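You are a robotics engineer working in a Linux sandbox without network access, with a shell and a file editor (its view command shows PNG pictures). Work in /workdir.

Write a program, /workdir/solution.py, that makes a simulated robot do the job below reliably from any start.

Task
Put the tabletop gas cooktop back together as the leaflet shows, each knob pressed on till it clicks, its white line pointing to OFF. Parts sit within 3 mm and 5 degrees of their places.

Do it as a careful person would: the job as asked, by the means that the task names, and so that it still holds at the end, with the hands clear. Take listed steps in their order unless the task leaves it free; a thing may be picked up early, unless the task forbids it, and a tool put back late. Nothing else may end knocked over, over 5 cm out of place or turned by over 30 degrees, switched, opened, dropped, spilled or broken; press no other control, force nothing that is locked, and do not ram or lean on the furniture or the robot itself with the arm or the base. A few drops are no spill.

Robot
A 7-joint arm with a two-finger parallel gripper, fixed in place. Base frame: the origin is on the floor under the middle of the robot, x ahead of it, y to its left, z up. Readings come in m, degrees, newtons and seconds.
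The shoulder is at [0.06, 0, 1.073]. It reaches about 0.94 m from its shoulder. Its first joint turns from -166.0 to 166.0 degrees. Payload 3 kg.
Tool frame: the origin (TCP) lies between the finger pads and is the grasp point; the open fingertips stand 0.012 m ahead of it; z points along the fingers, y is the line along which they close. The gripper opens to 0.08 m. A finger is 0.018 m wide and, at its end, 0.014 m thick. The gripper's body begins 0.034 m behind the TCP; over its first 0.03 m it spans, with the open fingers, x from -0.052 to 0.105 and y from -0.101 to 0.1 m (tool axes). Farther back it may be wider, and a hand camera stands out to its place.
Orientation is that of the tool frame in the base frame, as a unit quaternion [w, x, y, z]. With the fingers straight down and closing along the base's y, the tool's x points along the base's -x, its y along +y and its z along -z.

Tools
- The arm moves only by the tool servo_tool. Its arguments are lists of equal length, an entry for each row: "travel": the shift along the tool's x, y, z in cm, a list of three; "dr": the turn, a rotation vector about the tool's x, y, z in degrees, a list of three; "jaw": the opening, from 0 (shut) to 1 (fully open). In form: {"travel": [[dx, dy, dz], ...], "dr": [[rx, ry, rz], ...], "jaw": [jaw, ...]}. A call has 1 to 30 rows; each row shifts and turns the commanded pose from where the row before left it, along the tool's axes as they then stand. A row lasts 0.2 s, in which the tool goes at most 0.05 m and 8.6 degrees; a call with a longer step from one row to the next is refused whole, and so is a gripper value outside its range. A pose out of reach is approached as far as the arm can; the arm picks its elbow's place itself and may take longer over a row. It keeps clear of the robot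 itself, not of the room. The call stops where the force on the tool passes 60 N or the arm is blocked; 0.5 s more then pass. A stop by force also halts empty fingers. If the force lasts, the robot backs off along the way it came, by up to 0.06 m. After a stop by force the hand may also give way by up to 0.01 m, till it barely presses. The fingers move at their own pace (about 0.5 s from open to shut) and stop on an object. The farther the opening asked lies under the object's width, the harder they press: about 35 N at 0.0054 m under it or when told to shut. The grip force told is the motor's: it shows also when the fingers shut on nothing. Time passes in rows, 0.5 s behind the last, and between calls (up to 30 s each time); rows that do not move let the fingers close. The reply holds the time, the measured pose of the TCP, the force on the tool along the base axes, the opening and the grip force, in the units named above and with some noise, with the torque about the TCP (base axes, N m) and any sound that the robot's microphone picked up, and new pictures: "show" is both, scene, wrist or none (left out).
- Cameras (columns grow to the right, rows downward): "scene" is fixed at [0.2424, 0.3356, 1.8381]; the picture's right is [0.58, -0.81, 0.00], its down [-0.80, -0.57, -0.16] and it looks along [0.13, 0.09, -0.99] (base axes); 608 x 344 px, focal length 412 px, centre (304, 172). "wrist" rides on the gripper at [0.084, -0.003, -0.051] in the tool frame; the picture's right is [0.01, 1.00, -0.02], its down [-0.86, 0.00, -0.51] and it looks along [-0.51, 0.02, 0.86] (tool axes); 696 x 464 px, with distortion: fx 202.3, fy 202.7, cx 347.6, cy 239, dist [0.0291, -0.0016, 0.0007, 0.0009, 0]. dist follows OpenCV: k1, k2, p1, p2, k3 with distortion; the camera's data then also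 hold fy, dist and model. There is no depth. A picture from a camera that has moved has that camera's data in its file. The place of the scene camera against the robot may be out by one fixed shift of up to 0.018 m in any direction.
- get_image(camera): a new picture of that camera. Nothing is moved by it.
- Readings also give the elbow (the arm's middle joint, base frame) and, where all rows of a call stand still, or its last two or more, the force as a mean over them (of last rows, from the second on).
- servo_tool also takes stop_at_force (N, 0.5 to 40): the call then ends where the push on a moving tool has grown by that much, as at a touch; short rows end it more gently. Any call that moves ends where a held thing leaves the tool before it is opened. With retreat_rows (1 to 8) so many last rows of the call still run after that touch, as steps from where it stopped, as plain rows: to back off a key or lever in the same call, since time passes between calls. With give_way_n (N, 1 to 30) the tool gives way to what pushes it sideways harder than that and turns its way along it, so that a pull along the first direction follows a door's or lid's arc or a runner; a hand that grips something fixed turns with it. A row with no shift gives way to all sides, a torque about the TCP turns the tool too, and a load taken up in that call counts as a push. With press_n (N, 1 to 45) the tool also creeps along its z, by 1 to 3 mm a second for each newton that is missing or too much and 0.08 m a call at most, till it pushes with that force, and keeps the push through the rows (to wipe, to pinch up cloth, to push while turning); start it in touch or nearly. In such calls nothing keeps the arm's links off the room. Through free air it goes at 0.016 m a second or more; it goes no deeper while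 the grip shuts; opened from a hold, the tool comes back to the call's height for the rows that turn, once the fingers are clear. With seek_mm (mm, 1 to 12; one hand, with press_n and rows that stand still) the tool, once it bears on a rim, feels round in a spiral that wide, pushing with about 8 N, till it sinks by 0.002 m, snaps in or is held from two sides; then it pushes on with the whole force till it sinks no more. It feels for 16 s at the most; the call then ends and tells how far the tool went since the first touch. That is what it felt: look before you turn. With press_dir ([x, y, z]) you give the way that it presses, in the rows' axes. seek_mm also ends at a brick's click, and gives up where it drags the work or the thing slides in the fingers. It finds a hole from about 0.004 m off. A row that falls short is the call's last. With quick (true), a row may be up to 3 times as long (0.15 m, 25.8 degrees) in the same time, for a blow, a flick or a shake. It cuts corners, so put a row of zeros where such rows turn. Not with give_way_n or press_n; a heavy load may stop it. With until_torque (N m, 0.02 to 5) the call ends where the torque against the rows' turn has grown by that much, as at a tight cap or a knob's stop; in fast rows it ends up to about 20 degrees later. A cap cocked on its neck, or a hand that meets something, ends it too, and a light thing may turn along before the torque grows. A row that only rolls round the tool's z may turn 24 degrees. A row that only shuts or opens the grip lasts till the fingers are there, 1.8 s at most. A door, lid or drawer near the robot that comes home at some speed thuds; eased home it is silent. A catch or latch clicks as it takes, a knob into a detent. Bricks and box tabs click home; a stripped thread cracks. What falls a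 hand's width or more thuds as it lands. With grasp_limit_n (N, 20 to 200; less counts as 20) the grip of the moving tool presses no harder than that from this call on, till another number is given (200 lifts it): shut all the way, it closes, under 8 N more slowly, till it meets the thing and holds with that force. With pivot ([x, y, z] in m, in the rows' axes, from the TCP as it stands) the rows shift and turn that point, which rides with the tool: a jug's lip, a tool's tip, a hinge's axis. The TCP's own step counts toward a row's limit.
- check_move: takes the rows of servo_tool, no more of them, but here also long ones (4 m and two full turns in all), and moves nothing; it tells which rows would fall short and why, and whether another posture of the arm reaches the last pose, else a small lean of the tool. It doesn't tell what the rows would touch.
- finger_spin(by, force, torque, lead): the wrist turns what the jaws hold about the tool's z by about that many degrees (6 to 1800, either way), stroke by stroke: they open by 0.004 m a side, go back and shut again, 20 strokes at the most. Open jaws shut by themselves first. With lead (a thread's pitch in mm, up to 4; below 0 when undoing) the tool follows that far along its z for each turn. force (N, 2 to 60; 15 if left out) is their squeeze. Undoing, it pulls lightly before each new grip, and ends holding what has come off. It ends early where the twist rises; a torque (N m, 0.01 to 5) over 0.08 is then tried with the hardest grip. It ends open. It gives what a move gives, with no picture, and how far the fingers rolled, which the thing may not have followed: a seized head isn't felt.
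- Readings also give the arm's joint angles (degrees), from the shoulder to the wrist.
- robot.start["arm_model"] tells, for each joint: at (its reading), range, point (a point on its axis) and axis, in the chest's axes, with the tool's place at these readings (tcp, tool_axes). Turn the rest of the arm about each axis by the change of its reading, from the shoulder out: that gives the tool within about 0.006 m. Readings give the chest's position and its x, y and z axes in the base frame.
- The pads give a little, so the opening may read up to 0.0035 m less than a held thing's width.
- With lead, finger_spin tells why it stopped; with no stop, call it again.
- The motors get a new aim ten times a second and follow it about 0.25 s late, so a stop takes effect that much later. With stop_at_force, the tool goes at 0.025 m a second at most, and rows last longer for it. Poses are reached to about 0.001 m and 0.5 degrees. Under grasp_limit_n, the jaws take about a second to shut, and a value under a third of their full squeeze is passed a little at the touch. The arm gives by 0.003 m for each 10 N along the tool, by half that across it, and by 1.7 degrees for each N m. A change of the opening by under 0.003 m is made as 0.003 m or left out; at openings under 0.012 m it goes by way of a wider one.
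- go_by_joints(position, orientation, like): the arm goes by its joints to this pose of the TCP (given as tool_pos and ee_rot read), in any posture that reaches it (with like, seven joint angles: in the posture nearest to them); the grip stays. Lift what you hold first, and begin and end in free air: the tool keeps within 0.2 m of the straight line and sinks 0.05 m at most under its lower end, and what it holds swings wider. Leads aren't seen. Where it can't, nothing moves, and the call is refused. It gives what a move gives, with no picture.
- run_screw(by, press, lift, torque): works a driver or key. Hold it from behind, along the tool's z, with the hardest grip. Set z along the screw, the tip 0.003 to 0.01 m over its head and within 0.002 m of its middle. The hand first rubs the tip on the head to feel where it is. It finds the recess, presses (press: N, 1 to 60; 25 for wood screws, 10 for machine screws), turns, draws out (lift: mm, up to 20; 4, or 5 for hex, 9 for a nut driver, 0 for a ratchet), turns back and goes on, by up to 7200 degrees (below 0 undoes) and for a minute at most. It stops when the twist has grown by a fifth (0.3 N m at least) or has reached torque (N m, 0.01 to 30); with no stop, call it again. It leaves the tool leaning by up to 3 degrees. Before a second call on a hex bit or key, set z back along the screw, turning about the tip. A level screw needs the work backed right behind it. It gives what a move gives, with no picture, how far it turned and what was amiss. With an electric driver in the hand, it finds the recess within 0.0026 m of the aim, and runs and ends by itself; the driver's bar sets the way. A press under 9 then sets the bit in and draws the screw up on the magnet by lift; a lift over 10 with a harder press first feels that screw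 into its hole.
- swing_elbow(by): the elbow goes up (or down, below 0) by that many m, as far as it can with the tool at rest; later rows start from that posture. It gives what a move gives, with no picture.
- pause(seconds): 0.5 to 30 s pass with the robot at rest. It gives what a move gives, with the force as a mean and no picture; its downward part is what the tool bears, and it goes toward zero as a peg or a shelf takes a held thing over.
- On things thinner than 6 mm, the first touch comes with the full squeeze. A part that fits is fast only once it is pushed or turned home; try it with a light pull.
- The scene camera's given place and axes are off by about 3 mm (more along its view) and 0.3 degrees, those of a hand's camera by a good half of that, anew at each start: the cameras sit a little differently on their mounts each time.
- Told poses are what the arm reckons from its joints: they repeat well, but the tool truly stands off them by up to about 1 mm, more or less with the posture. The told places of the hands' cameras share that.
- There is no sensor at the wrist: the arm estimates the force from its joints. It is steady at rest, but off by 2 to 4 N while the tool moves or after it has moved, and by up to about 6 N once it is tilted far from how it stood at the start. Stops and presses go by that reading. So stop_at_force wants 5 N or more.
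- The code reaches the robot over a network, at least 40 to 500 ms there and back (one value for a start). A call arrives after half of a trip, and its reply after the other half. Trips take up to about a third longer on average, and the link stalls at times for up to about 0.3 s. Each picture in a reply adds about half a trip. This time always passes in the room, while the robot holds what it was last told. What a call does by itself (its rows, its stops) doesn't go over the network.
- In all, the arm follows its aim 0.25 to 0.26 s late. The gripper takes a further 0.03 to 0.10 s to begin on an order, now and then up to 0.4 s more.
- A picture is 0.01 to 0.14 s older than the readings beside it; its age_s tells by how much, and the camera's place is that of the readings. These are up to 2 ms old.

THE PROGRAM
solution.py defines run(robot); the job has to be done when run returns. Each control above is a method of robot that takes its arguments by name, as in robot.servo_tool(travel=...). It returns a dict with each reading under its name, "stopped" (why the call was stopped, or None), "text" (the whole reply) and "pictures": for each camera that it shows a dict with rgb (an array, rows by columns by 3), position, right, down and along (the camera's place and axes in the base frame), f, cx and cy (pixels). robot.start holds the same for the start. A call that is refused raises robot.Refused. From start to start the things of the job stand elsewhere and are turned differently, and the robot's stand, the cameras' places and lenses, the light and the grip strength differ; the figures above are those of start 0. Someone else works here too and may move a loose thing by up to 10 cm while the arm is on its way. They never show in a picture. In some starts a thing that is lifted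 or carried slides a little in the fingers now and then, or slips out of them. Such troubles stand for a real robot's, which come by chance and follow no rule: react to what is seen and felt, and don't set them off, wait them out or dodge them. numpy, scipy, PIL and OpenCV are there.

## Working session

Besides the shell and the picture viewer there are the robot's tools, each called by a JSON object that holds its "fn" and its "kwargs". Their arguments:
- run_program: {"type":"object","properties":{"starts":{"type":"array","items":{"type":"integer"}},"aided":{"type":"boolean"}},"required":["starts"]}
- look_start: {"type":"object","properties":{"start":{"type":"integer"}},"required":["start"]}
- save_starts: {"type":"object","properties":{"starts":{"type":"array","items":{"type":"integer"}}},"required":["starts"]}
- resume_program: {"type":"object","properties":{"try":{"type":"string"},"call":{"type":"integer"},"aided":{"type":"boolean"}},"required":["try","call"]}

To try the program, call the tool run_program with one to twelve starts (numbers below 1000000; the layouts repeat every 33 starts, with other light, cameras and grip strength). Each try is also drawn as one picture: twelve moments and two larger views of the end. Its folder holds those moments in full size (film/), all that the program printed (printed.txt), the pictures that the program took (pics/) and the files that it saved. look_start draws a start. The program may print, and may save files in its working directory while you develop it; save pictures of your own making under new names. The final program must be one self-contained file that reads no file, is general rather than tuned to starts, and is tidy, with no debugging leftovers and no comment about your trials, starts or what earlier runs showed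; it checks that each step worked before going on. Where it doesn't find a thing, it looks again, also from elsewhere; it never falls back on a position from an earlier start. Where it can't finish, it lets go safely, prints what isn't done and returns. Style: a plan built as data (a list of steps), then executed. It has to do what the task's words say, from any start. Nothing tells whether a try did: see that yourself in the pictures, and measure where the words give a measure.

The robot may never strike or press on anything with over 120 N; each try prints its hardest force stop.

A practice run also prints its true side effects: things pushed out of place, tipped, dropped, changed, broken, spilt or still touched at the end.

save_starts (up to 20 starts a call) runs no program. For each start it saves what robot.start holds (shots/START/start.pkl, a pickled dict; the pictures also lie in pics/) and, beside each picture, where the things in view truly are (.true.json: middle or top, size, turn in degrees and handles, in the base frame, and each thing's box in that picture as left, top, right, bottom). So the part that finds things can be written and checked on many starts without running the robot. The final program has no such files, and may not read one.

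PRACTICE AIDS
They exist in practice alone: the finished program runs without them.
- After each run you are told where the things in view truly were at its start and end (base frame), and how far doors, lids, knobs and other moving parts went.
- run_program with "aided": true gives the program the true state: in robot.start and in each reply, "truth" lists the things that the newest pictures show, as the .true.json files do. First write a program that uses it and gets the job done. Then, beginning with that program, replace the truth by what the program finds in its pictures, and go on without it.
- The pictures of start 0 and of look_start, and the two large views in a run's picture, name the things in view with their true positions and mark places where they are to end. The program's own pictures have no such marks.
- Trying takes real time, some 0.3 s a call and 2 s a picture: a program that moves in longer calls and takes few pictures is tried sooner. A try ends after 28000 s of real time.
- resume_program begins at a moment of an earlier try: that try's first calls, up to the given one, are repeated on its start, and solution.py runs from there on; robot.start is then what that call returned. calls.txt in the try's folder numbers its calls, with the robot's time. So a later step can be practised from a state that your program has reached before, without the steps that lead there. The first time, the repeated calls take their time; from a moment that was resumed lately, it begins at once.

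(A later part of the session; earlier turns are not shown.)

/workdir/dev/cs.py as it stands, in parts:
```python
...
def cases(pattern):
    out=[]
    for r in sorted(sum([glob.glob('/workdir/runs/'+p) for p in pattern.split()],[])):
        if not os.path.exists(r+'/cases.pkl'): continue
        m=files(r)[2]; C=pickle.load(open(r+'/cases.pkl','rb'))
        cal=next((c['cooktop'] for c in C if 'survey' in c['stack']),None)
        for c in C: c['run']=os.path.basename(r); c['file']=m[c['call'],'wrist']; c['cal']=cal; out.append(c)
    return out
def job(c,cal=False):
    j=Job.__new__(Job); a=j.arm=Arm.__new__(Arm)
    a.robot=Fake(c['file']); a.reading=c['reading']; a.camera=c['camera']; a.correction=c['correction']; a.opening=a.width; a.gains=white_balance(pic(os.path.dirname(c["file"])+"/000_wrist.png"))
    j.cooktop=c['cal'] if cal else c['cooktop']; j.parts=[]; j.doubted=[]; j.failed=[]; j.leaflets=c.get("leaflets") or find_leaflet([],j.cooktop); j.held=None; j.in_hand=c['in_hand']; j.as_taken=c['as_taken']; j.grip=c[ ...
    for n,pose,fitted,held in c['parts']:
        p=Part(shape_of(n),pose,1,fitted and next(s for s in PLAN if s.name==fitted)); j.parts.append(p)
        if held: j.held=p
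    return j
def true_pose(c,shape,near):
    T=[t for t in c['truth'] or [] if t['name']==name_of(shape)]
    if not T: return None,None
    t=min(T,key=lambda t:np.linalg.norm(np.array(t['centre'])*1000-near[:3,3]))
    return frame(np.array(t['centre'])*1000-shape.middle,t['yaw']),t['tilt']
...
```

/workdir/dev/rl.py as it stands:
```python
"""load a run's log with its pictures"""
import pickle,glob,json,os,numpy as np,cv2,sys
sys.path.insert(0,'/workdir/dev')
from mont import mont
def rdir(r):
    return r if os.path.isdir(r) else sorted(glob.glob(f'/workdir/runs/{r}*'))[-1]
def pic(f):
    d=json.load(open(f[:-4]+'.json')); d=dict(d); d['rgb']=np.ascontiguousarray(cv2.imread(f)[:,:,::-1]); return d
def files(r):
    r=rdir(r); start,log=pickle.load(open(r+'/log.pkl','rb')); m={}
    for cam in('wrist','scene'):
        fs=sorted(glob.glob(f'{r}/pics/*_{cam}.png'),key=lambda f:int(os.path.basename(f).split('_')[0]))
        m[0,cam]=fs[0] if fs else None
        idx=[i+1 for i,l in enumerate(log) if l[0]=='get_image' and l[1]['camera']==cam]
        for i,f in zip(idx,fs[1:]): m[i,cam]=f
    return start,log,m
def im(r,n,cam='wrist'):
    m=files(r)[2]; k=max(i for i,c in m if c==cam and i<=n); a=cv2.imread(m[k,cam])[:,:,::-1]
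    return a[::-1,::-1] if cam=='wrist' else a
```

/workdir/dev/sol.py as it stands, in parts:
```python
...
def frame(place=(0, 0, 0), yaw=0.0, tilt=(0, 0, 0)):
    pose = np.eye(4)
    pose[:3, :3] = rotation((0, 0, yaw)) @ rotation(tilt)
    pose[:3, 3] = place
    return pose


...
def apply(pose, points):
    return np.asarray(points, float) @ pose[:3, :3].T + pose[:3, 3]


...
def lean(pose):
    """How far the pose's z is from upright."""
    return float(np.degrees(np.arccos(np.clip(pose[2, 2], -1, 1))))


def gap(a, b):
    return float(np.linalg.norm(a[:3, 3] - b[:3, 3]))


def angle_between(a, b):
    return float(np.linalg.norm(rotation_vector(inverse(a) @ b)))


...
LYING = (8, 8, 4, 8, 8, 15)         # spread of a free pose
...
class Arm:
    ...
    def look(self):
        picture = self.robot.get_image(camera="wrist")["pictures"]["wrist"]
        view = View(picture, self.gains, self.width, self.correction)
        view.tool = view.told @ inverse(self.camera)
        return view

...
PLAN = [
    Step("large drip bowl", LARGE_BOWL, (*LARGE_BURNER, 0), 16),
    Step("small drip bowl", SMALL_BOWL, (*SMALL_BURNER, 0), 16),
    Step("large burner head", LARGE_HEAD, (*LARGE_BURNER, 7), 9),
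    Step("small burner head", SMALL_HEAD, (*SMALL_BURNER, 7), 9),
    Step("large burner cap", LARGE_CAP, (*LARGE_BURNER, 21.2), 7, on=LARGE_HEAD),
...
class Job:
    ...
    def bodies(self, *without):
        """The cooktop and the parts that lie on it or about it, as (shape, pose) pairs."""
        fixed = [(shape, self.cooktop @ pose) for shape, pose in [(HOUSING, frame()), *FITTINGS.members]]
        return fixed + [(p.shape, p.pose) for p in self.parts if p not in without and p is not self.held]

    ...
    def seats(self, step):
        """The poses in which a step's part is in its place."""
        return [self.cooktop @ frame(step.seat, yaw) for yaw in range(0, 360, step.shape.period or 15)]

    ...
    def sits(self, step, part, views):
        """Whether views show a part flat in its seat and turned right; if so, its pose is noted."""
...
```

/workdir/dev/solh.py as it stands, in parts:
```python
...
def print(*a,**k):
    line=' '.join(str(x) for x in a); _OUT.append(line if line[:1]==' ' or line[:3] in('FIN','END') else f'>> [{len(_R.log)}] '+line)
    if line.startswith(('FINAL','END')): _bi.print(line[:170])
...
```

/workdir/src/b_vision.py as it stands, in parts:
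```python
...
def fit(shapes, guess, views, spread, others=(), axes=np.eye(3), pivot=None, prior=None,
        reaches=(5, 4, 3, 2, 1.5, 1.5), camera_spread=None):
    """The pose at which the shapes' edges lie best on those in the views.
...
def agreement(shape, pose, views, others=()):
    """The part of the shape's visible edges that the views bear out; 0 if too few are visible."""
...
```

```bash
cd /workdir && cat dev/harness.py && cat dev/cs.py && cat dev/chk.py && cat dev/s.sh && ls runs | tail -5
```

```text
# ======================= development harness =======================
import pickle as _pk, time as _tm, traceback as _tb
import builtins as _bi
_OUT=[]
_DROP=0
def print(*a,**k):
    line=' '.join(str(x) for x in a); _OUT.append(line if line[:1]==' ' or line[:3] in('FIN','END') else f'>> [{len(_R.log)}] '+line)
    if line.startswith(('FINAL','END')): _bi.print(line[:170])
np.set_printoptions(precision=1, suppress=True, linewidth=170)
_SKIP=('t','tool_pos','ee_rot','contact_force','ft_torque','width','finger_force','joint angles','elbow','chest position','chest axes','taken','mean force','stops so far')
class _Rec:
    def __init__(s, robot):
        s.r=robot; s.start=robot.start; s.Refused=robot.Refused; s.log=[]; s.truth=robot.start.get('truth'); s.t=0; s.known={}; s.job=None; s.fmax=0; s.busy=False; s.dropped=[]; s.rng=np.random.default_rng()
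        s.note(s.truth)
    def note(s,truth):
        for t in truth or []:
            c=np.array(t['centre'])*1000; key=t['name']
            if key=='cooktop knob':
                continue
            old=s.known.get(key); s.known[key]=t
            held=s.job and s.job.held and _name(s.job.held.shape)==key
            if held: t['held']=True
            if old is not None and not held and not old.get('held') and (np.linalg.norm(np.array(old['centre'])*1000-c)>3 or abs(old['tilt']-t['tilt'])>3):
                print(f'      [{len(s.log)}] !!MOVED',key,old['centre'],old['tilt'],'->',t['centre'],t['tilt'])
    def __getattr__(s, name):
        def call(**kw):
            import sys
            if _DROP and name=='servo_tool' and s.job and s.job.held and not s.busy and kw['jaw'][0]==0 and 'stop_at_force' not in kw:
                f=sys._getframe(1); st=[]
                while f: st.append(f.f_code.co_name); f=f.f_back
                key=id(s.job.held); n=len(kw['jaw'])
                if 'travel' in st and 'place' in st and n>3 and s.dropped.count(s.job.held.shape)<(2 if s.job.held.shape is KNOB else 1):
                    s.dropped.append(s.job.held.shape)
                    if s.rng.random()<_DROP*(2 if s.job.held.shape.kind=='head' else 1):
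                        s.busy=True; k=int(s.rng.integers(0,n)); m=min(n,k+2)
                        call(travel=kw['travel'][:m],dr=kw['dr'][:m],jaw=[0]*k+[min(1,(s.job.grip+14)/80)]*(m-k))
                        out=dict(call(travel=[[0,0,0]]*3,dr=[[0,0,0]]*3,jaw=[0]*3)); s.busy=False
                        T=[t for t in s.truth or [] if t['name']==_name(s.job.held.shape)]
                        print(f'      [{len(s.log)}] !!DROP',_name(s.job.held.shape),f'{k}/{n}',[(str(apply(inverse(s.job.cooktop),np.array(t['centre'])*1000).round()),t['tilt']) for t in T])
                        out['stopped']='injected drop'; return out
            out=getattr(s.r,name)(**kw); s.log.append((name,kw,{k:v for k,v in out.items() if k!='pictures'}))
            if out.get('truth'): s.truth=out['truth']; s.note(s.truth)
            s.t=out.get('t',s.t)
            if 'contact_force' in out: s.fmax=max(s.fmax,np.linalg.norm(out['contact_force']))
            extra=[l[:170] for l in out['text'].split('\n') if l.split(':')[0] not in _SKIP and not l.startswith('joints allow') and 'as much as was asked' not in l]
            if extra: print(f'      [{len(s.log)}] ##',name,{k:v for k,v in kw.items() if k not in('travel','dr','jaw')},extra,out.get('contact_force'),out.get('width'))
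            return out
        return call
def _name(shape):
    return 'cooktop knob' if shape is KNOB else next(s.name for s in PLAN if s.shape is shape)
def _err(shape,pose):
    T=[t for t in (_R.truth or []) if t['name']==_name(shape)]
    if not T: return ''
    c=apply(pose,shape.middle); t=min(T,key=lambda t:np.linalg.norm(np.array(t['centre'])*1000-c))
    per=shape.period or 1e-9
    return f"ERR {c-np.array(t['centre'])*1000} tilt {lean(pose):.1f}/{t['tilt']}"+(f" dyaw {(bearing(pose[:,0])-t['yaw']+per/2)%per-per/2:.1f}" if shape.period else '')
def _loc(job,pose):
    l=inverse(job.cooktop)@pose; return f"at {l[:3,3]} yaw {bearing(l[:,0]):.0f} lean {lean(l):.1f}"
def _wrap(name,after):
    f=getattr(Job,name,None)
    if f is None: return
    def g(self,*a,**k):
        _R.job=self
        t=_tm.process_time(); before=None if self.in_hand is None else self.in_hand.copy()
        out=f(self,*a,**k)
        print(f'  [{len(_R.log)} t={_R.t:.0f} cpu={_tm.process_time()-t:.1f}] {name}',after(self,a,out,before)); return out
    setattr(Job,name,g)
def _hold(j,a,o,b):
    d=j.in_hand@inverse(b); sl=' !!SLIDE' if np.linalg.norm(apply(j.in_hand,j.held.shape.middle)-apply(b,j.held.shape.middle))>2.2 or np.linalg.norm(rotation_vector(d))>3 else ''
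    return f"w={j.arm.width:.1f} score {agreement(j.held.shape,o.tool@j.in_hand,[o],j.bodies()):.2f} d={j.in_hand[:3,3]-b[:3,3]} r={rotation_vector(d)} {_err(j.held.shape,o.tool@j.in_hand)} {_loc(j,o.tool@j.in_hand)}{sl}"
def _truez():
    t=_R.known.get('cooktop board'); return '' if t is None else f"true z {t['foot_top_z'][1]*1000+50:.0f}"
_wrap('find_cooktop',lambda j,a,o,b:f"{j.cooktop[:3,3]} {bearing(j.cooktop[:,0]):.2f}")
_wrap('feel_plate',lambda j,a,o,b:f"{o:.1f} seen {j.cooktop[2,3]:.1f} {_truez()}")
_wrap('calibrate',lambda j,a,o,b:setattr(_R,'ct0',j.cooktop) or f"{j.cooktop[:3,3]} {bearing(j.cooktop[:,0]):.2f} cam {j.arm.correction[:3,3]} {rotation_vector(j.arm.correction)*10}/10deg")
_wrap('survey',lambda j,a,o,b:('leaflet '+_loc(j,j.leaflets[0]) if len(j.leaflets)==1 else '!!NO LEAFLET')+''.join(f"\n      {_name(p.shape)} {p.score:.2f} {_loc(j,p.pose)} {_err(p.shape,p.pose)}" for p in j.parts if not p.fitted))
_wrap('measure',lambda j,a,o,b:f"{_name(a[0].shape)} {o} {a[0].score:.2f} {_loc(j,a[0].pose)} {_err(a[0].shape,a[0].pose)}")
_wrap('choose_grasp',lambda j,a,o,b:'!!NO GRASP' if o[0] is None else f"w={o[0].width:.0f} cost {o[0].cost:.1f} fits={o[1]} at {o[0].tool[:3,3]} twist {j.arm.twist(a[0].pose@o[0].tool):.0f} tilt {lean(a[0].pose@o[0].tool@FINGERS_DOWN):.0f} slack {j.arm.slack(a[0].pose@o[0].tool):.0f}")
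def _fc(j,a,o,b):
    l=inverse(j.cooktop)@o
    return f"{len(a[0])} views {l[:2,3]} yaw {bearing(l[:,0]):.2f}"+(' !!FOLLOWED' if len(a[0])>1 else '')
_wrap('seen_cooktop',_fc)
_wrap('aim',lambda j,a,o,b:f"goal {(inverse(j.cooktop)@o)[:2,3]-a[0].seat[:2]} off {(j.arm.pose@j.in_hand-o)[:3,3]} twist {j.arm.twist(j.arm.pose):.0f} slack {j.arm.slack(j.arm.pose):.0f}")
_wrap('check_hold',_hold)
_wrap('lower',lambda j,a,o,b:f"{o} "+' '.join(str((np.array(l[2]['tool_pos'])*1000-j.tool_over(a[0],0)[:3,3])) for l in _R.log[-6:] if l[1].get('stop_at_force')==7))
_wrap('sits',lambda j,a,o,b:f"{a[0].name} {o} {a[1].score:.2f} off {(inverse(j.cooktop)@a[1].pose)[:3,3]-a[0].seat} {_err(a[1].shape,a[1].pose)}")
_wrap('press_home',lambda j,a,o,b:' '.join(f"{l[2]['tool_pos'][2]*1000-j.cooktop[2,3]:.1f}:{l[2]['contact_force'][2]:.0f}{'*' if 'heard' in l[2]['text'] else ''}" for l in _R.log[-12:] if 'tool_pos' in l[2]))
_CASES=[]
_look=Arm.look
def _look2(self):
    import sys
    v=_look(self); j=_R.job; f=sys._getframe(1); st=[]
    while f: st.append(f.f_code.co_name); f=f.f_back
    if j is not None and j.cooktop is not None:
        _CASES.append(dict(call=len(_R.log),stack=[n for n in st if n not in('g',)][:5],cooktop=j.cooktop,leaflets=j.leaflets,parts=[(_name(p.shape),p.pose,p.fitted and p.fitted.name,p is j.held) for p in j.parts],in_hand=j.in_hand,as_taken=j.as_taken,grip=j.grip,correction=self.correction,camera=self.camera,reading={k:v for k,v in self.reading.items() if k!='pictures'},truth=_R.truth))
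    return v
Arm.look=_look2
_rel=Job.release
def _release(self,*a,**k):
    print(f'  [{len(_R.log)}] release',_loc(self,self.arm.pose@self.in_hand),'F',self.arm.reading['contact_force']); return _rel(self,*a,**k)
Job.release=_release
def _final():
    j=_R.job
    if j is None or j.cooktop is None or not _R.truth: return
    pose=hand_frame(apply(j.cooktop,(0,-110,230)),bearing(j.cooktop[:,1]))
    j.arm.move(pose); _R.get_image(camera='wrist'); out=[]; ok=True
    for s in PLAN:
        want=apply(j.cooktop,s.seat+s.shape.middle); T=[t for t in _R.truth if t['name']==_name(s.shape)]
        if not T: out.append(s.name+' unseen'); ok=False; continue
        t=min(T,key=lambda t:np.linalg.norm(np.array(t['centre'])*1000-want)); e=np.array(t['centre'])*1000-want; per=s.shape.period or 1e-9
        dy=(t['yaw']-bearing(j.cooktop[:,0])+per/2)%per-per/2
        ok&=np.linalg.norm(e)<3 and t['tilt']<5 and abs(dy)<5
        out.append(f"{np.hypot(*e[:2]):.1f}/{e[2]:.0f}"+(f"/t{t['tilt']}" if t['tilt'] else '')+(f"/y{dy:.0f}" if s.shape.period else ''))
    print('FINAL','OK' if ok and j.arm.clicks>=2 else 'BAD',' '.join(out),'clicks',j.arm.clicks)
_run=run
def run(robot):
    global _R
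    _R=_Rec(robot)
    try: _run(_R); _final()
    except Exception: print(_tb.format_exc())
    finally:
        if getattr(robot,'replay',0) is not True: _pk.dump(({k:v for k,v in robot.start.items() if k!='pictures'},_R.log),open('log.pkl','wb'))
        if getattr(robot,'replay',0) is not True: _pk.dump(_CASES,open('cases.pkl','wb'))
        print('END cpu',round(_tm.process_time()),'calls',len(_R.log),'t',round(_R.t),'fmax',round(_R.fmax))
        if getattr(robot,'replay',0) is not True: open('trace.txt','w').write('\n'.join(_OUT)+'\n')
"""recorded looks as cases"""
import sys,pickle,glob,importlib; sys.path.insert(0,'/workdir/dev')
from rl import *
import sol as S
from sol import *
np.set_printoptions(precision=2,suppress=True,linewidth=200)
def shape_of(n): return KNOB if 'knob' in n else next(s.shape for s in PLAN if s.name==n)
def name_of(shape): return 'cooktop knob' if shape is KNOB else next(s.name for s in PLAN if s.shape is shape)
class Fake:
    Refused=RuntimeError
    def __init__(s,f): s.f=f
    def get_image(s,camera): return {'pictures':{'wrist':pic(s.f)}}
def cases(pattern):
    out=[]
    for r in sorted(sum([glob.glob('/workdir/runs/'+p) for p in pattern.split()],[])):
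        if not os.path.exists(r+'/cases.pkl'): continue
        m=files(r)[2]; C=pickle.load(open(r+'/cases.pkl','rb'))
        cal=next((c['cooktop'] for c in C if 'survey' in c['stack']),None)
        for c in C: c['run']=os.path.basename(r); c['file']=m[c['call'],'wrist']; c['cal']=cal; out.append(c)
    return out
def job(c,cal=False):
    j=Job.__new__(Job); a=j.arm=Arm.__new__(Arm)
    a.robot=Fake(c['file']); a.reading=c['reading']; a.camera=c['camera']; a.correction=c['correction']; a.opening=a.width; a.gains=white_balance(pic(os.path.dirname(c["file"])+"/000_wrist.png"))
    j.cooktop=c['cal'] if cal else c['cooktop']; j.parts=[]; j.doubted=[]; j.failed=[]; j.leaflets=c.get("leaflets") or find_leaflet([],j.cooktop); j.held=None; j.in_hand=c['in_hand']; j.as_taken=c['as_taken']; j.grip=c['grip']
    for n,pose,fitted,held in c['parts']:
        p=Part(shape_of(n),pose,1,fitted and next(s for s in PLAN if s.name==fitted)); j.parts.append(p)
        if held: j.held=p
    return j
def true_pose(c,shape,near):
    T=[t for t in c['truth'] or [] if t['name']==name_of(shape)]
    if not T: return None,None
    t=min(T,key=lambda t:np.linalg.norm(np.array(t['centre'])*1000-near[:3,3]))
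    return frame(np.array(t['centre'])*1000-shape.middle,t['yaw']),t['tilt']
def draw(view,raw,items,others=(),pad=14,size=420):
    P=[]
    for shape,pose,col in items:
        t=trace(shape,pose,view,others); P.append((t.pixels(view,pose)[1],col))
    allp=view.project(apply(items[0][1],items[0][0].edges[:,:3])); lo=allp.min(0)-pad; hi=allp.max(0)+pad; cen=(lo+hi)/2; s=size/(hi-lo).max()
    M=np.array([[s,0,size/2-cen[0]*s],[0,s,size/2-cen[1]*s]])
    im=cv2.warpAffine((255*(raw/255.)**0.7).astype(np.uint8),M,(size,size),flags=cv2.INTER_CUBIC)
    for px,col in P:
        for p in px: cv2.circle(im,tuple(np.round((p@M[:,:2].T+M[:,2])*16).astype(int)),16,col,-1,cv2.LINE_AA,4)
    return im[::-1,::-1]
def full_job(c):
    j=job(c); a=j.arm
    a.shoulder,a.upper_arm,a.forearm,a.wrist_length,a.wrist_offset,a.crook,a.least_bend=np.array([60.1,0,1072.9]),326.6,392.69,207.02,87.97,np.radians(12.1),-90
    return j
"""offsets (mm) of the true end places from the seats; line: start, xy of LB LH LC LS SB SH SC SS K K cooktop, yaw"""
import sys,numpy as np
seats=np.array([(-105,30)]*4+[(115,30)]*4+[(-45,-88),(45,-88)],float)-(0,3.4)
for l in sys.stdin:
    v=np.array(l.split(),float); p=v[1:21].reshape(10,2)-v[21:23]; best=None
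    for y in np.radians(v[23]+np.linspace(-.5,.5,21)):
        q=p@np.array([[np.cos(y),-np.sin(y)],[np.sin(y),np.cos(y)]])
        if q[8,0]>q[9,0]: q[[8,9]]=q[[9,8]]
        d=np.linalg.norm(q-seats,axis=1)
        if best is None or d@d<best@best: best=d
    print(int(v[0]),best.round(1),'max %.1f'%best.max())
#!/bin/bash
# short digest of runs: troubles, moves, slides
for d in runs/$1*; do echo "== $d"; grep -E '^>>|!!|##|FINAL|END|Traceback|Error|fits=False' $d/trace.txt | grep -v 'not done' | grep -v "heard: snap'\]" | cut -c1-${2:-170}; done
049_start447
049_start449
049_start450
049_start451
049_start462
```

```bash
cd /workdir && cat > dev/t40.py <<'EOF'
from cs import *
from multiprocessing import Pool
C=[c for c in cases('03[3-9]* 04*') if 'confirm' in c['stack'] and c['stack'][0]=='look_at']
def one(i):
    c=C[i]; j=job(c); v=j.arm.look()
    # the part being confirmed: unfitted, nearest to a seat of an open step
    best=None
    for s in PLAN:
        if any(p.fitted is s for p in j.parts): continue
        for p in j.parts:
            if not p.fitted and p.shape is s.shape:
                g=gap(p.pose,j.cooktop@frame(s.seat))
                if best is None or g<best[0]: best=(g,s,p)
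    g,step,part=best
    shape,others=part.shape,j.bodies(part); views=[v]
    seat=min(j.seats(step),key=lambda s:angle_between(s,part.pose))
    flat=fit([shape],seat,views,(2,2,0.01,0.01,0.01,3),others,reaches=(4,3,2,1.5))
    free=fit([shape],flat,views,LYING,others)
    sc,fs=(agreement(shape,p,views,others) for p in (flat,free))
    tp,tilt=true_pose(c,shape,seat)
    ok=j.sits(step,part,views)
    return (c['run'],c['call'],step.name,ok,sc,fs,lean(free),gap(free,flat),(apply(free,shape.middle)-apply(flat,shape.middle))[2],gap(flat,seat),None if tp is None else gap(tp,seat),tilt)
if __name__=='__main__':
    with Pool() as p: R=p.map(one,range(len(C)))
    pickle.dump(R,open('/tmp/r40.pkl','wb'))
    print(len(R))
    for r in R:
        good=r[10] is not None and r[10]<3 and r[11]<3
        if not r[3] or (r[10] is not None and not good): print(r[0],r[1],r[2],r[3],' '.join('%.2f'%x if x is not None else '-' for x in r[4:]))
EOF
nproc; cd dev && time OMP_NUM_THREADS=1 python t40.py
```

```text
2
696
036_start102 146 large burner cap False 0.74 0.90 5.56 3.28 -2.29 0.52 - -
043_start105 102 large burner head False 0.33 0.76 0.34 2.66 0.37 1.00 3.92 0.00
043_start236 137 large burner cap False 0.66 0.80 1.51 2.65 -2.18 0.30 1.70 0.00
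043_start237 69 small drip bowl True 1.00 0.99 0.62 0.16 -0.16 1.00 3.15 0.00
045_start276 348 small pan support True 0.97 0.97 0.33 0.24 0.20 1.04 3.28 0.00
046_start206 185 large burner cap False 0.71 0.84 1.43 3.47 -2.47 1.28 0.73 0.00
046_start218 204 large burner cap False 0.75 0.92 4.62 4.61 -3.52 0.30 1.38 0.00
046_start247 244 large burner cap False 0.75 0.89 4.23 3.72 -2.77 1.46 0.72 0.00
047_start334 162 large burner cap False 0.73 0.86 3.61 3.76 -2.78 0.50 2.00 0.00
047_start341 271 small pan support True 0.98 0.97 0.05 0.19 0.18 2.73 3.63 0.00
047_start341 383 small pan support True 0.98 0.98 0.02 0.42 0.39 3.14 3.63 0.00
048_start398 132 large burner cap False 0.75 0.89 4.40 3.52 -2.51 0.34 0.87 0.00
049_start442 149 large burner cap False 0.70 0.85 4.17 5.98 -4.61 1.87 0.63 0.00
049_start442 153 large burner cap False 0.74 0.89 4.99 3.54 -2.65 0.76 0.63 0.00
049_start442 175 large burner cap False 0.73 0.86 4.22 5.31 -4.02 1.03 0.59 0.00
049_start442 177 large burner cap False 0.72 0.88 4.84 4.09 -3.10 1.18 0.59 0.00
049_start442 179 large burner cap False 0.74 0.93 5.10 3.89 -2.91 0.82 0.59 0.00
049_start451 133 large burner cap False 0.72 0.91 4.27 4.35 -3.24 0.40 0.48 0.00
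real	0m43.993s
user	1m18.933s
sys	0m5.305s
```

```bash
cd /workdir && cat src/a_geometry.py
```

```text
"""Puts the tabletop gas cooktop together in the order of its leaflet.

Every part is found by fitting its shape to the edges in the hand camera's pictures: where it
lies, how it sits in the fingers, and how it stands once it is put down.
Lengths are in mm, angles in degrees, and poses are 4 x 4 matrices in the base frame.
"""
import functools
import itertools
import re
from dataclasses import dataclass

import cv2
import numpy as np
from scipy.spatial.transform import Rotation


# ---------------------------------------------------------------------------- poses

UP = np.array([0.0, 0.0, 1.0])


def unit(v):
    return v / np.maximum(np.linalg.norm(v, axis=-1, keepdims=True), 1e-12)


def wrap(angle, low=-180.0):
    return (angle - low) % 360.0 + low


def direction(angle):
    return np.array([np.cos(np.radians(angle)), np.sin(np.radians(angle)), 0.0])


def bearing(v):
    return float(np.degrees(np.arctan2(v[1], v[0])))


def rotation(vector):
    return cv2.Rodrigues(np.radians(np.asarray(vector, float)))[0]


def rotation_vector(matrix):
    return Rotation.from_matrix(matrix[:3, :3]).as_rotvec(degrees=True)


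def frame(place=(0, 0, 0), yaw=0.0, tilt=(0, 0, 0)):
    pose = np.eye(4)
    pose[:3, :3] = rotation((0, 0, yaw)) @ rotation(tilt)
    pose[:3, 3] = place
    return pose


def inverse(pose):
    return np.linalg.inv(pose)


def apply(pose, points):
    return np.asarray(points, float) @ pose[:3, :3].T + pose[:3, 3]


def shifted(pose, by):
    return frame(by) @ pose


def turned(pose, vector, about):
    """The pose turned by a rotation vector about a point."""
    return frame(about, tilt=vector) @ shifted(pose, -np.asarray(about))


def lean(pose):
    """How far the pose's z is from upright."""
    return float(np.degrees(np.arccos(np.clip(pose[2, 2], -1, 1))))


def gap(a, b):
    return float(np.linalg.norm(a[:3, 3] - b[:3, 3]))


def angle_between(a, b):
    return float(np.linalg.norm(rotation_vector(inverse(a) @ b)))


def grid(*axes):
    return np.stack(np.meshgrid(*axes, indexing="ij"), -1).reshape(-1, len(axes)).astype(float)


# ---------------------------------------------------------------------------- shapes
# An edge sample is a row: point, tangent, the normals of its two faces, the way out of the
# body, whether it shows also inside the outline, and the sign of the step in brightness.

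def edge_rows(point, tangent, first, second, crease=False, sign=0, out=None):
    out = unit(first + second) if out is None else out
    columns = [np.broadcast_to(c, point.shape) for c in (point, tangent, first, second, out)]
    return np.hstack(columns + [np.tile([float(crease), sign], (len(point), 1))])


def along(a, b, spacing):
    count = max(1, round(np.linalg.norm(b - a) / spacing))
    return a + (b - a) * ((np.arange(count) + 0.5) / count)[:, None]


class Section:
    """A counter-clockwise polygon that tells quickly which points it holds."""

    def __init__(self, corners):
        self.corners = np.array(corners, float)
        sides = np.roll(self.corners, -1, 0) - self.corners
        self.normals = unit(sides[:, ::-1] * (1, -1))
        self.low = self.corners.min(0) - 1
        self.cells = np.zeros((np.ptp(self.corners, axis=0) * 4 + 9).astype(int)[::-1], np.uint8)
        cv2.fillPoly(self.cells, [np.round((self.corners - self.low) * 4).astype(np.int32)], 1)

    def holds(self, a, b):
        rows, columns = self.cells.shape
        i = np.clip((b - self.low[1]) * 4 + 0.5, 0, rows - 1).astype(np.intp)
        j = np.clip((a - self.low[0]) * 4 + 0.5, 0, columns - 1).astype(np.intp)
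        return self.cells[i, j] > 0


class Round:
    """A solid of revolution with a (radius, height) profile; the sides in `walls` add to its outline."""

    def __init__(self, profile, creases=(), walls=(), sign=1, spacing=3.0):
        self.section = Section(profile)
        normals, rows = self.section.normals, []
        for i, (radius, height) in enumerate(self.section.corners):
            if radius > 0:
                count = int(np.clip(2 * np.pi * radius / spacing, 12, 96))
                out = np.array([direction(a) for a in np.arange(count) * 360 / count])
                faces = [out * n[0] + UP * n[1] for n in (normals[i - 1], normals[i])]
                rows.append(edge_rows(out * radius + UP * height, np.cross(UP, out),
                                      *faces, i in creases, sign))
        for i, angle in itertools.product(walls, range(0, 360, 10)):
            a, b = (direction(angle) * radius + UP * height for radius, height in profile[i:i + 2])
            rows.append(edge_rows(along(a, b, spacing), UP, direction(angle - 5), direction(angle + 5),
                                  sign=sign))
        self.edges = np.vstack(rows)

    def holds(self, points):
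        return self.section.holds(np.hypot(points[..., 0], points[..., 1]), points[..., 2])


class Slab:
    """An upright plate with bevelled edges and an (along, height) profile."""

    def __init__(self, profile, thickness, bevel, yaw=0.0, sign=1, spacing=3.0):
        self.section, self.axes = Section(profile), rotation((0, 0, yaw))
        self.half = thickness / 2 - bevel / 2
        ahead, across = self.axes[:, 0], self.axes[:, 1]
        corners, normals = (v[:, :1] * ahead + v[:, 1:] * UP
                            for v in (self.section.corners, self.section.normals))
        mitre = normals + np.roll(normals, 1, 0)
        inset = corners - bevel * mitre / (mitre * normals).sum(1, keepdims=True)
        inner, rows = thickness / 2 - bevel, []
        for i, normal in enumerate(normals):
            j = (i + 1) % len(corners)
            tangent = unit(corners[j] - corners[i])
            for side in (across, -across):
                slope = unit(normal + side)
                rows.append(edge_rows(along(corners[i], corners[j], spacing) + side * inner,
                                      tangent, normal, slope, sign=sign))
                rows.append(edge_rows(along(inset[i], inset[j], spacing) + side * thickness / 2,
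                                      tangent, slope, side, sign=sign))
            rows.append(edge_rows(corners[i] + along(-across * inner, across * inner, spacing),
                                  across, normals[i - 1], normal, sign=sign))
        self.edges = np.vstack(rows)

    def holds(self, points):
        p = points @ self.axes
        return (np.abs(p[..., 1]) < self.half) & self.section.holds(p[..., 0], p[..., 2])


class Stripe:
    """A white rectangle painted on a level face."""

    def __init__(self, x, y, height):
        corners = np.array([(x[0], y[0], height), (x[1], y[0], height),
                            (x[1], y[1], height), (x[0], y[1], height)], float)
        self.edges = np.vstack([
            edge_rows(along(a, b, 1.5), unit(b - a), UP, UP, True, -1, np.cross(unit(b - a), UP))
            for a, b in zip(corners, np.roll(corners, -1, 0))])

    def holds(self, points):
        return np.zeros(points.shape[:-1], bool)


class Shape:
    """A rigid body made of solids. It looks the same again after `period` degrees (0: round)."""

    def __init__(self, kind, solids, period=0, colour="black"):
        self.kind, self.solids, self.period, self.colour = kind, solids, period, colour
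        self.edges = np.vstack([s.edges for s in solids])
        points = self.edges[:, :3]
        radii = np.hypot(points[:, 0], points[:, 1])
        self.radius, self.height = float(radii.max()), float(points[:, 2].max())
        self.hub = UP * points[radii > self.radius - 0.5, 2].mean()     # the middle of its widest rim
        self.middle = UP * (self.height + points[:, 2].min()) / 2
        self.extent = float(np.linalg.norm(points - self.middle, axis=1).max())

    def cloud(self):
        """Points that fill the body."""
        points = self.edges[:, :3]
        cells = grid(*[np.arange(a + 0.5, b, 1.9) for a, b in zip(points.min(0), points.max(0))])
        return np.vstack([points, cells[self.holds(cells)]])

    def holds(self, points):
        return np.any([s.holds(points) for s in self.solids], 0)

    def blocks(self, starts, ways):
        """Which rays meet the body."""
        offset = self.middle - starts
        nearest = (offset * ways).sum(1)
        chord = self.extent ** 2 - (offset ** 2).sum(1) + nearest ** 2
        met = np.zeros(len(starts), bool)
        near = np.flatnonzero((chord > 0) & (nearest + np.sqrt(np.abs(chord)) > 0))
        if len(near):
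            half = np.sqrt(chord[near])
            depths = np.linspace(np.maximum(nearest[near] - half, 0), nearest[near] + half,
                                 int(np.clip(self.extent, 24, 64)), axis=1)
            met[near] = self.holds(starts[near, None] + ways[near, None] * depths[..., None]).any(1)
        return met


class Assembly:
    """Shapes that move as one with the cooktop, as (shape, pose) pairs in its frame."""
    colour, middle = "steel", np.zeros(3)

    def __init__(self, members):
        self.members, edges = members, []
        for shape, pose in members:
            rows = shape.edges.copy()
            rows[:, :15] = (rows[:, :15].reshape(-1, 5, 3) @ pose[:3, :3].T).reshape(-1, 15)
            rows[:, :3] += pose[:3, 3]
            edges.append(rows[(rows[:, 2] > MIRRORED) | (shape.kind == "fitting")])
        self.kind, self.edges = "fitting", np.vstack(edges)

    def blocks(self, starts, ways):
        return np.any([shape.blocks(apply(inverse(pose), starts), ways @ pose[:3, :3])
                       for shape, pose in self.members], 0)


def drip_bowl(outer, hole):
    return Shape("bowl", [Round([
        (hole + 1.1, 0), (outer - 0.7, 0), (outer, 0.7), (outer, 17.3), (outer - 0.8, 18.1),
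        (outer - 3, 18.1), (outer - 3, 3), (hole + 3, 3), (hole + 3, 8), (hole, 8), (hole, 1.1)], spacing=4)])


def burner_head(outer):
    return Shape("head", [Round([
        (outer - 16.4, 0), (outer - 12, 0), (outer - 12, 8.3), (outer, 8.3), (outer, 20),
        (outer - 5.05, 20), (outer - 6.6, 18.5), (outer - 6.6, 13), (outer - 16.4, 13)],
        creases=(0, 1, 4, 5, 6, 8), walls=(1, 3), sign=0)], colour="brass")


def burner_cap(outer):
    return Shape("cap", [Round([
        (0, 0), (outer - 8.5, 0), (outer - 8.5, 5.8), (outer, 5.8), (outer, 13.6), (outer - 2, 15.1),
        (0, 15.9)], walls=(1, 3), spacing=2)], colour="dark")


def pan_support(outer, tip):
    inner = outer - 7.2
    ring = Round([(inner + 1.6, 0), (outer, 0), (outer, 12.2), (outer - 0.8, 13),
                  (inner + 0.8, 13), (inner, 12.2), (inner, 1.6)], spacing=4)
    prong = [(inner + 1.3, 11), (outer, 11), (outer, 48.4), (outer - 3.6, 52), (tip + 1, 52),
             (tip, 51), (tip, 45.4), (outer - 8.8, 40.1)]
    return Shape("support", [ring] + [Slab(prong, 7.1, 0.7, yaw, spacing=5)
                                      for yaw in (45, 135, 225, 315)], period=90)


def control_knob():
    skirt = Round([(0, 0), (16.9, 0), (17.3, 0.4), (16.5, 9.3), (14.9, 11.1), (0, 11.1)], spacing=2)
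    bar = Slab([(-15.8, 8), (15.8, 8), (15.8, 24.3), (13.9, 26.2), (-13.9, 26.2), (-15.8, 24.3)],
               12.9, 1.9, 90, spacing=2)
    return Shape("knob", [skirt, bar, Stripe((-1.35, 1.35), (1.9, 14.65), 26.6)], period=360)


def burner_cup(outer):
    return Shape("fitting", [Round([
        (outer - 8.7, 0), (outer, 0), (outer, 14.6), (outer - 1.4, 16.2), (outer - 7.4, 16.2),
        (outer - 8.7, 14.6)], creases=(2, 3, 4, 5), sign=0, spacing=4)], colour="steel")


# The cooktop's frame: origin in the middle of its plate, x to the right, y to the back (OFF).
LARGE_BURNER, SMALL_BURNER = (-105, 30), (115, 30)
LEFT_STEM, RIGHT_STEM = (-45, -88), (45, -88)
PLATE = np.array([210.0, 120.0])                    # half sizes
BOARD, BOARD_MIDDLE = np.array([450.0, 175.0]), np.array([0.0, -42.0])
BOARD_LEVEL, TABLE_LEVEL, TABLE_FRONT = -50.0, -58.0, -265.0
MIRRORED = 5.0      # up to this height, what stands on the plate runs on into its mirror image

HOUSING = Shape("fitting", [Slab([(-210, -3.5), (210, -3.5), (210, -3), (207, 0), (-207, 0),
                                  (-210, -3)], 236, 0.1, sign=0, spacing=12)], colour="steel")
COLLAR = Shape("fitting", [Round([(0, 0), (11.55, 0), (11.55, 2), (0, 2)], spacing=1.5)])
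STEM = Shape("fitting", [Round([(0, 2), (3, 2), (3, 12.5), (1.8, 15), (0, 15)], sign=0)], colour="steel")
FITTINGS = Assembly([(shape, frame((*at, 0))) for shape, at in [
    (burner_cup(26.9), LARGE_BURNER), (burner_cup(19.9), SMALL_BURNER),
    *itertools.product((COLLAR, STEM), (LEFT_STEM, RIGHT_STEM))]])
LARGE_BOWL, SMALL_BOWL = drip_bowl(63.9, 28.1), drip_bowl(53.9, 21.1)
LARGE_HEAD, SMALL_HEAD = burner_head(28.55), burner_head(21.55)
LARGE_CAP, SMALL_CAP = burner_cap(29), burner_cap(22)
LARGE_SUPPORT, SMALL_SUPPORT = pan_support(72.5, 25.1), pan_support(62.5, 18.1)
KNOB = control_knob()
LEAFLET = Shape("leaflet", [Slab([(0, 3), (5, 0), (153, 262), (148, 265)], 420, 0.1, 90, sign=0, spacing=8)],
                colour="white")


def hand_boxes(opening):
    """The fingers, the gripper's body and its camera, as (low, high) corners in the tool frame."""
    w = opening / 2
    finger = [((-9, w, -6), (9, w + 14.5, 12)), ((-9.5, w + 6, -14), (9.5, w + 21, -6)),
              ((-11, w + 7, -34), (11, w + 27, -14))]
    other = [((a[0], -b[1], a[2]), (b[0], -a[1], b[2])) for a, b in finger]
    body = [((-24, -101, -64), (24, 101, -34)), ((-52, -101, -90), (45, 101, -48)),
            ((24, -22, -90), (105, 22, -34))]
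    return np.array(finger + other + body, float)
```

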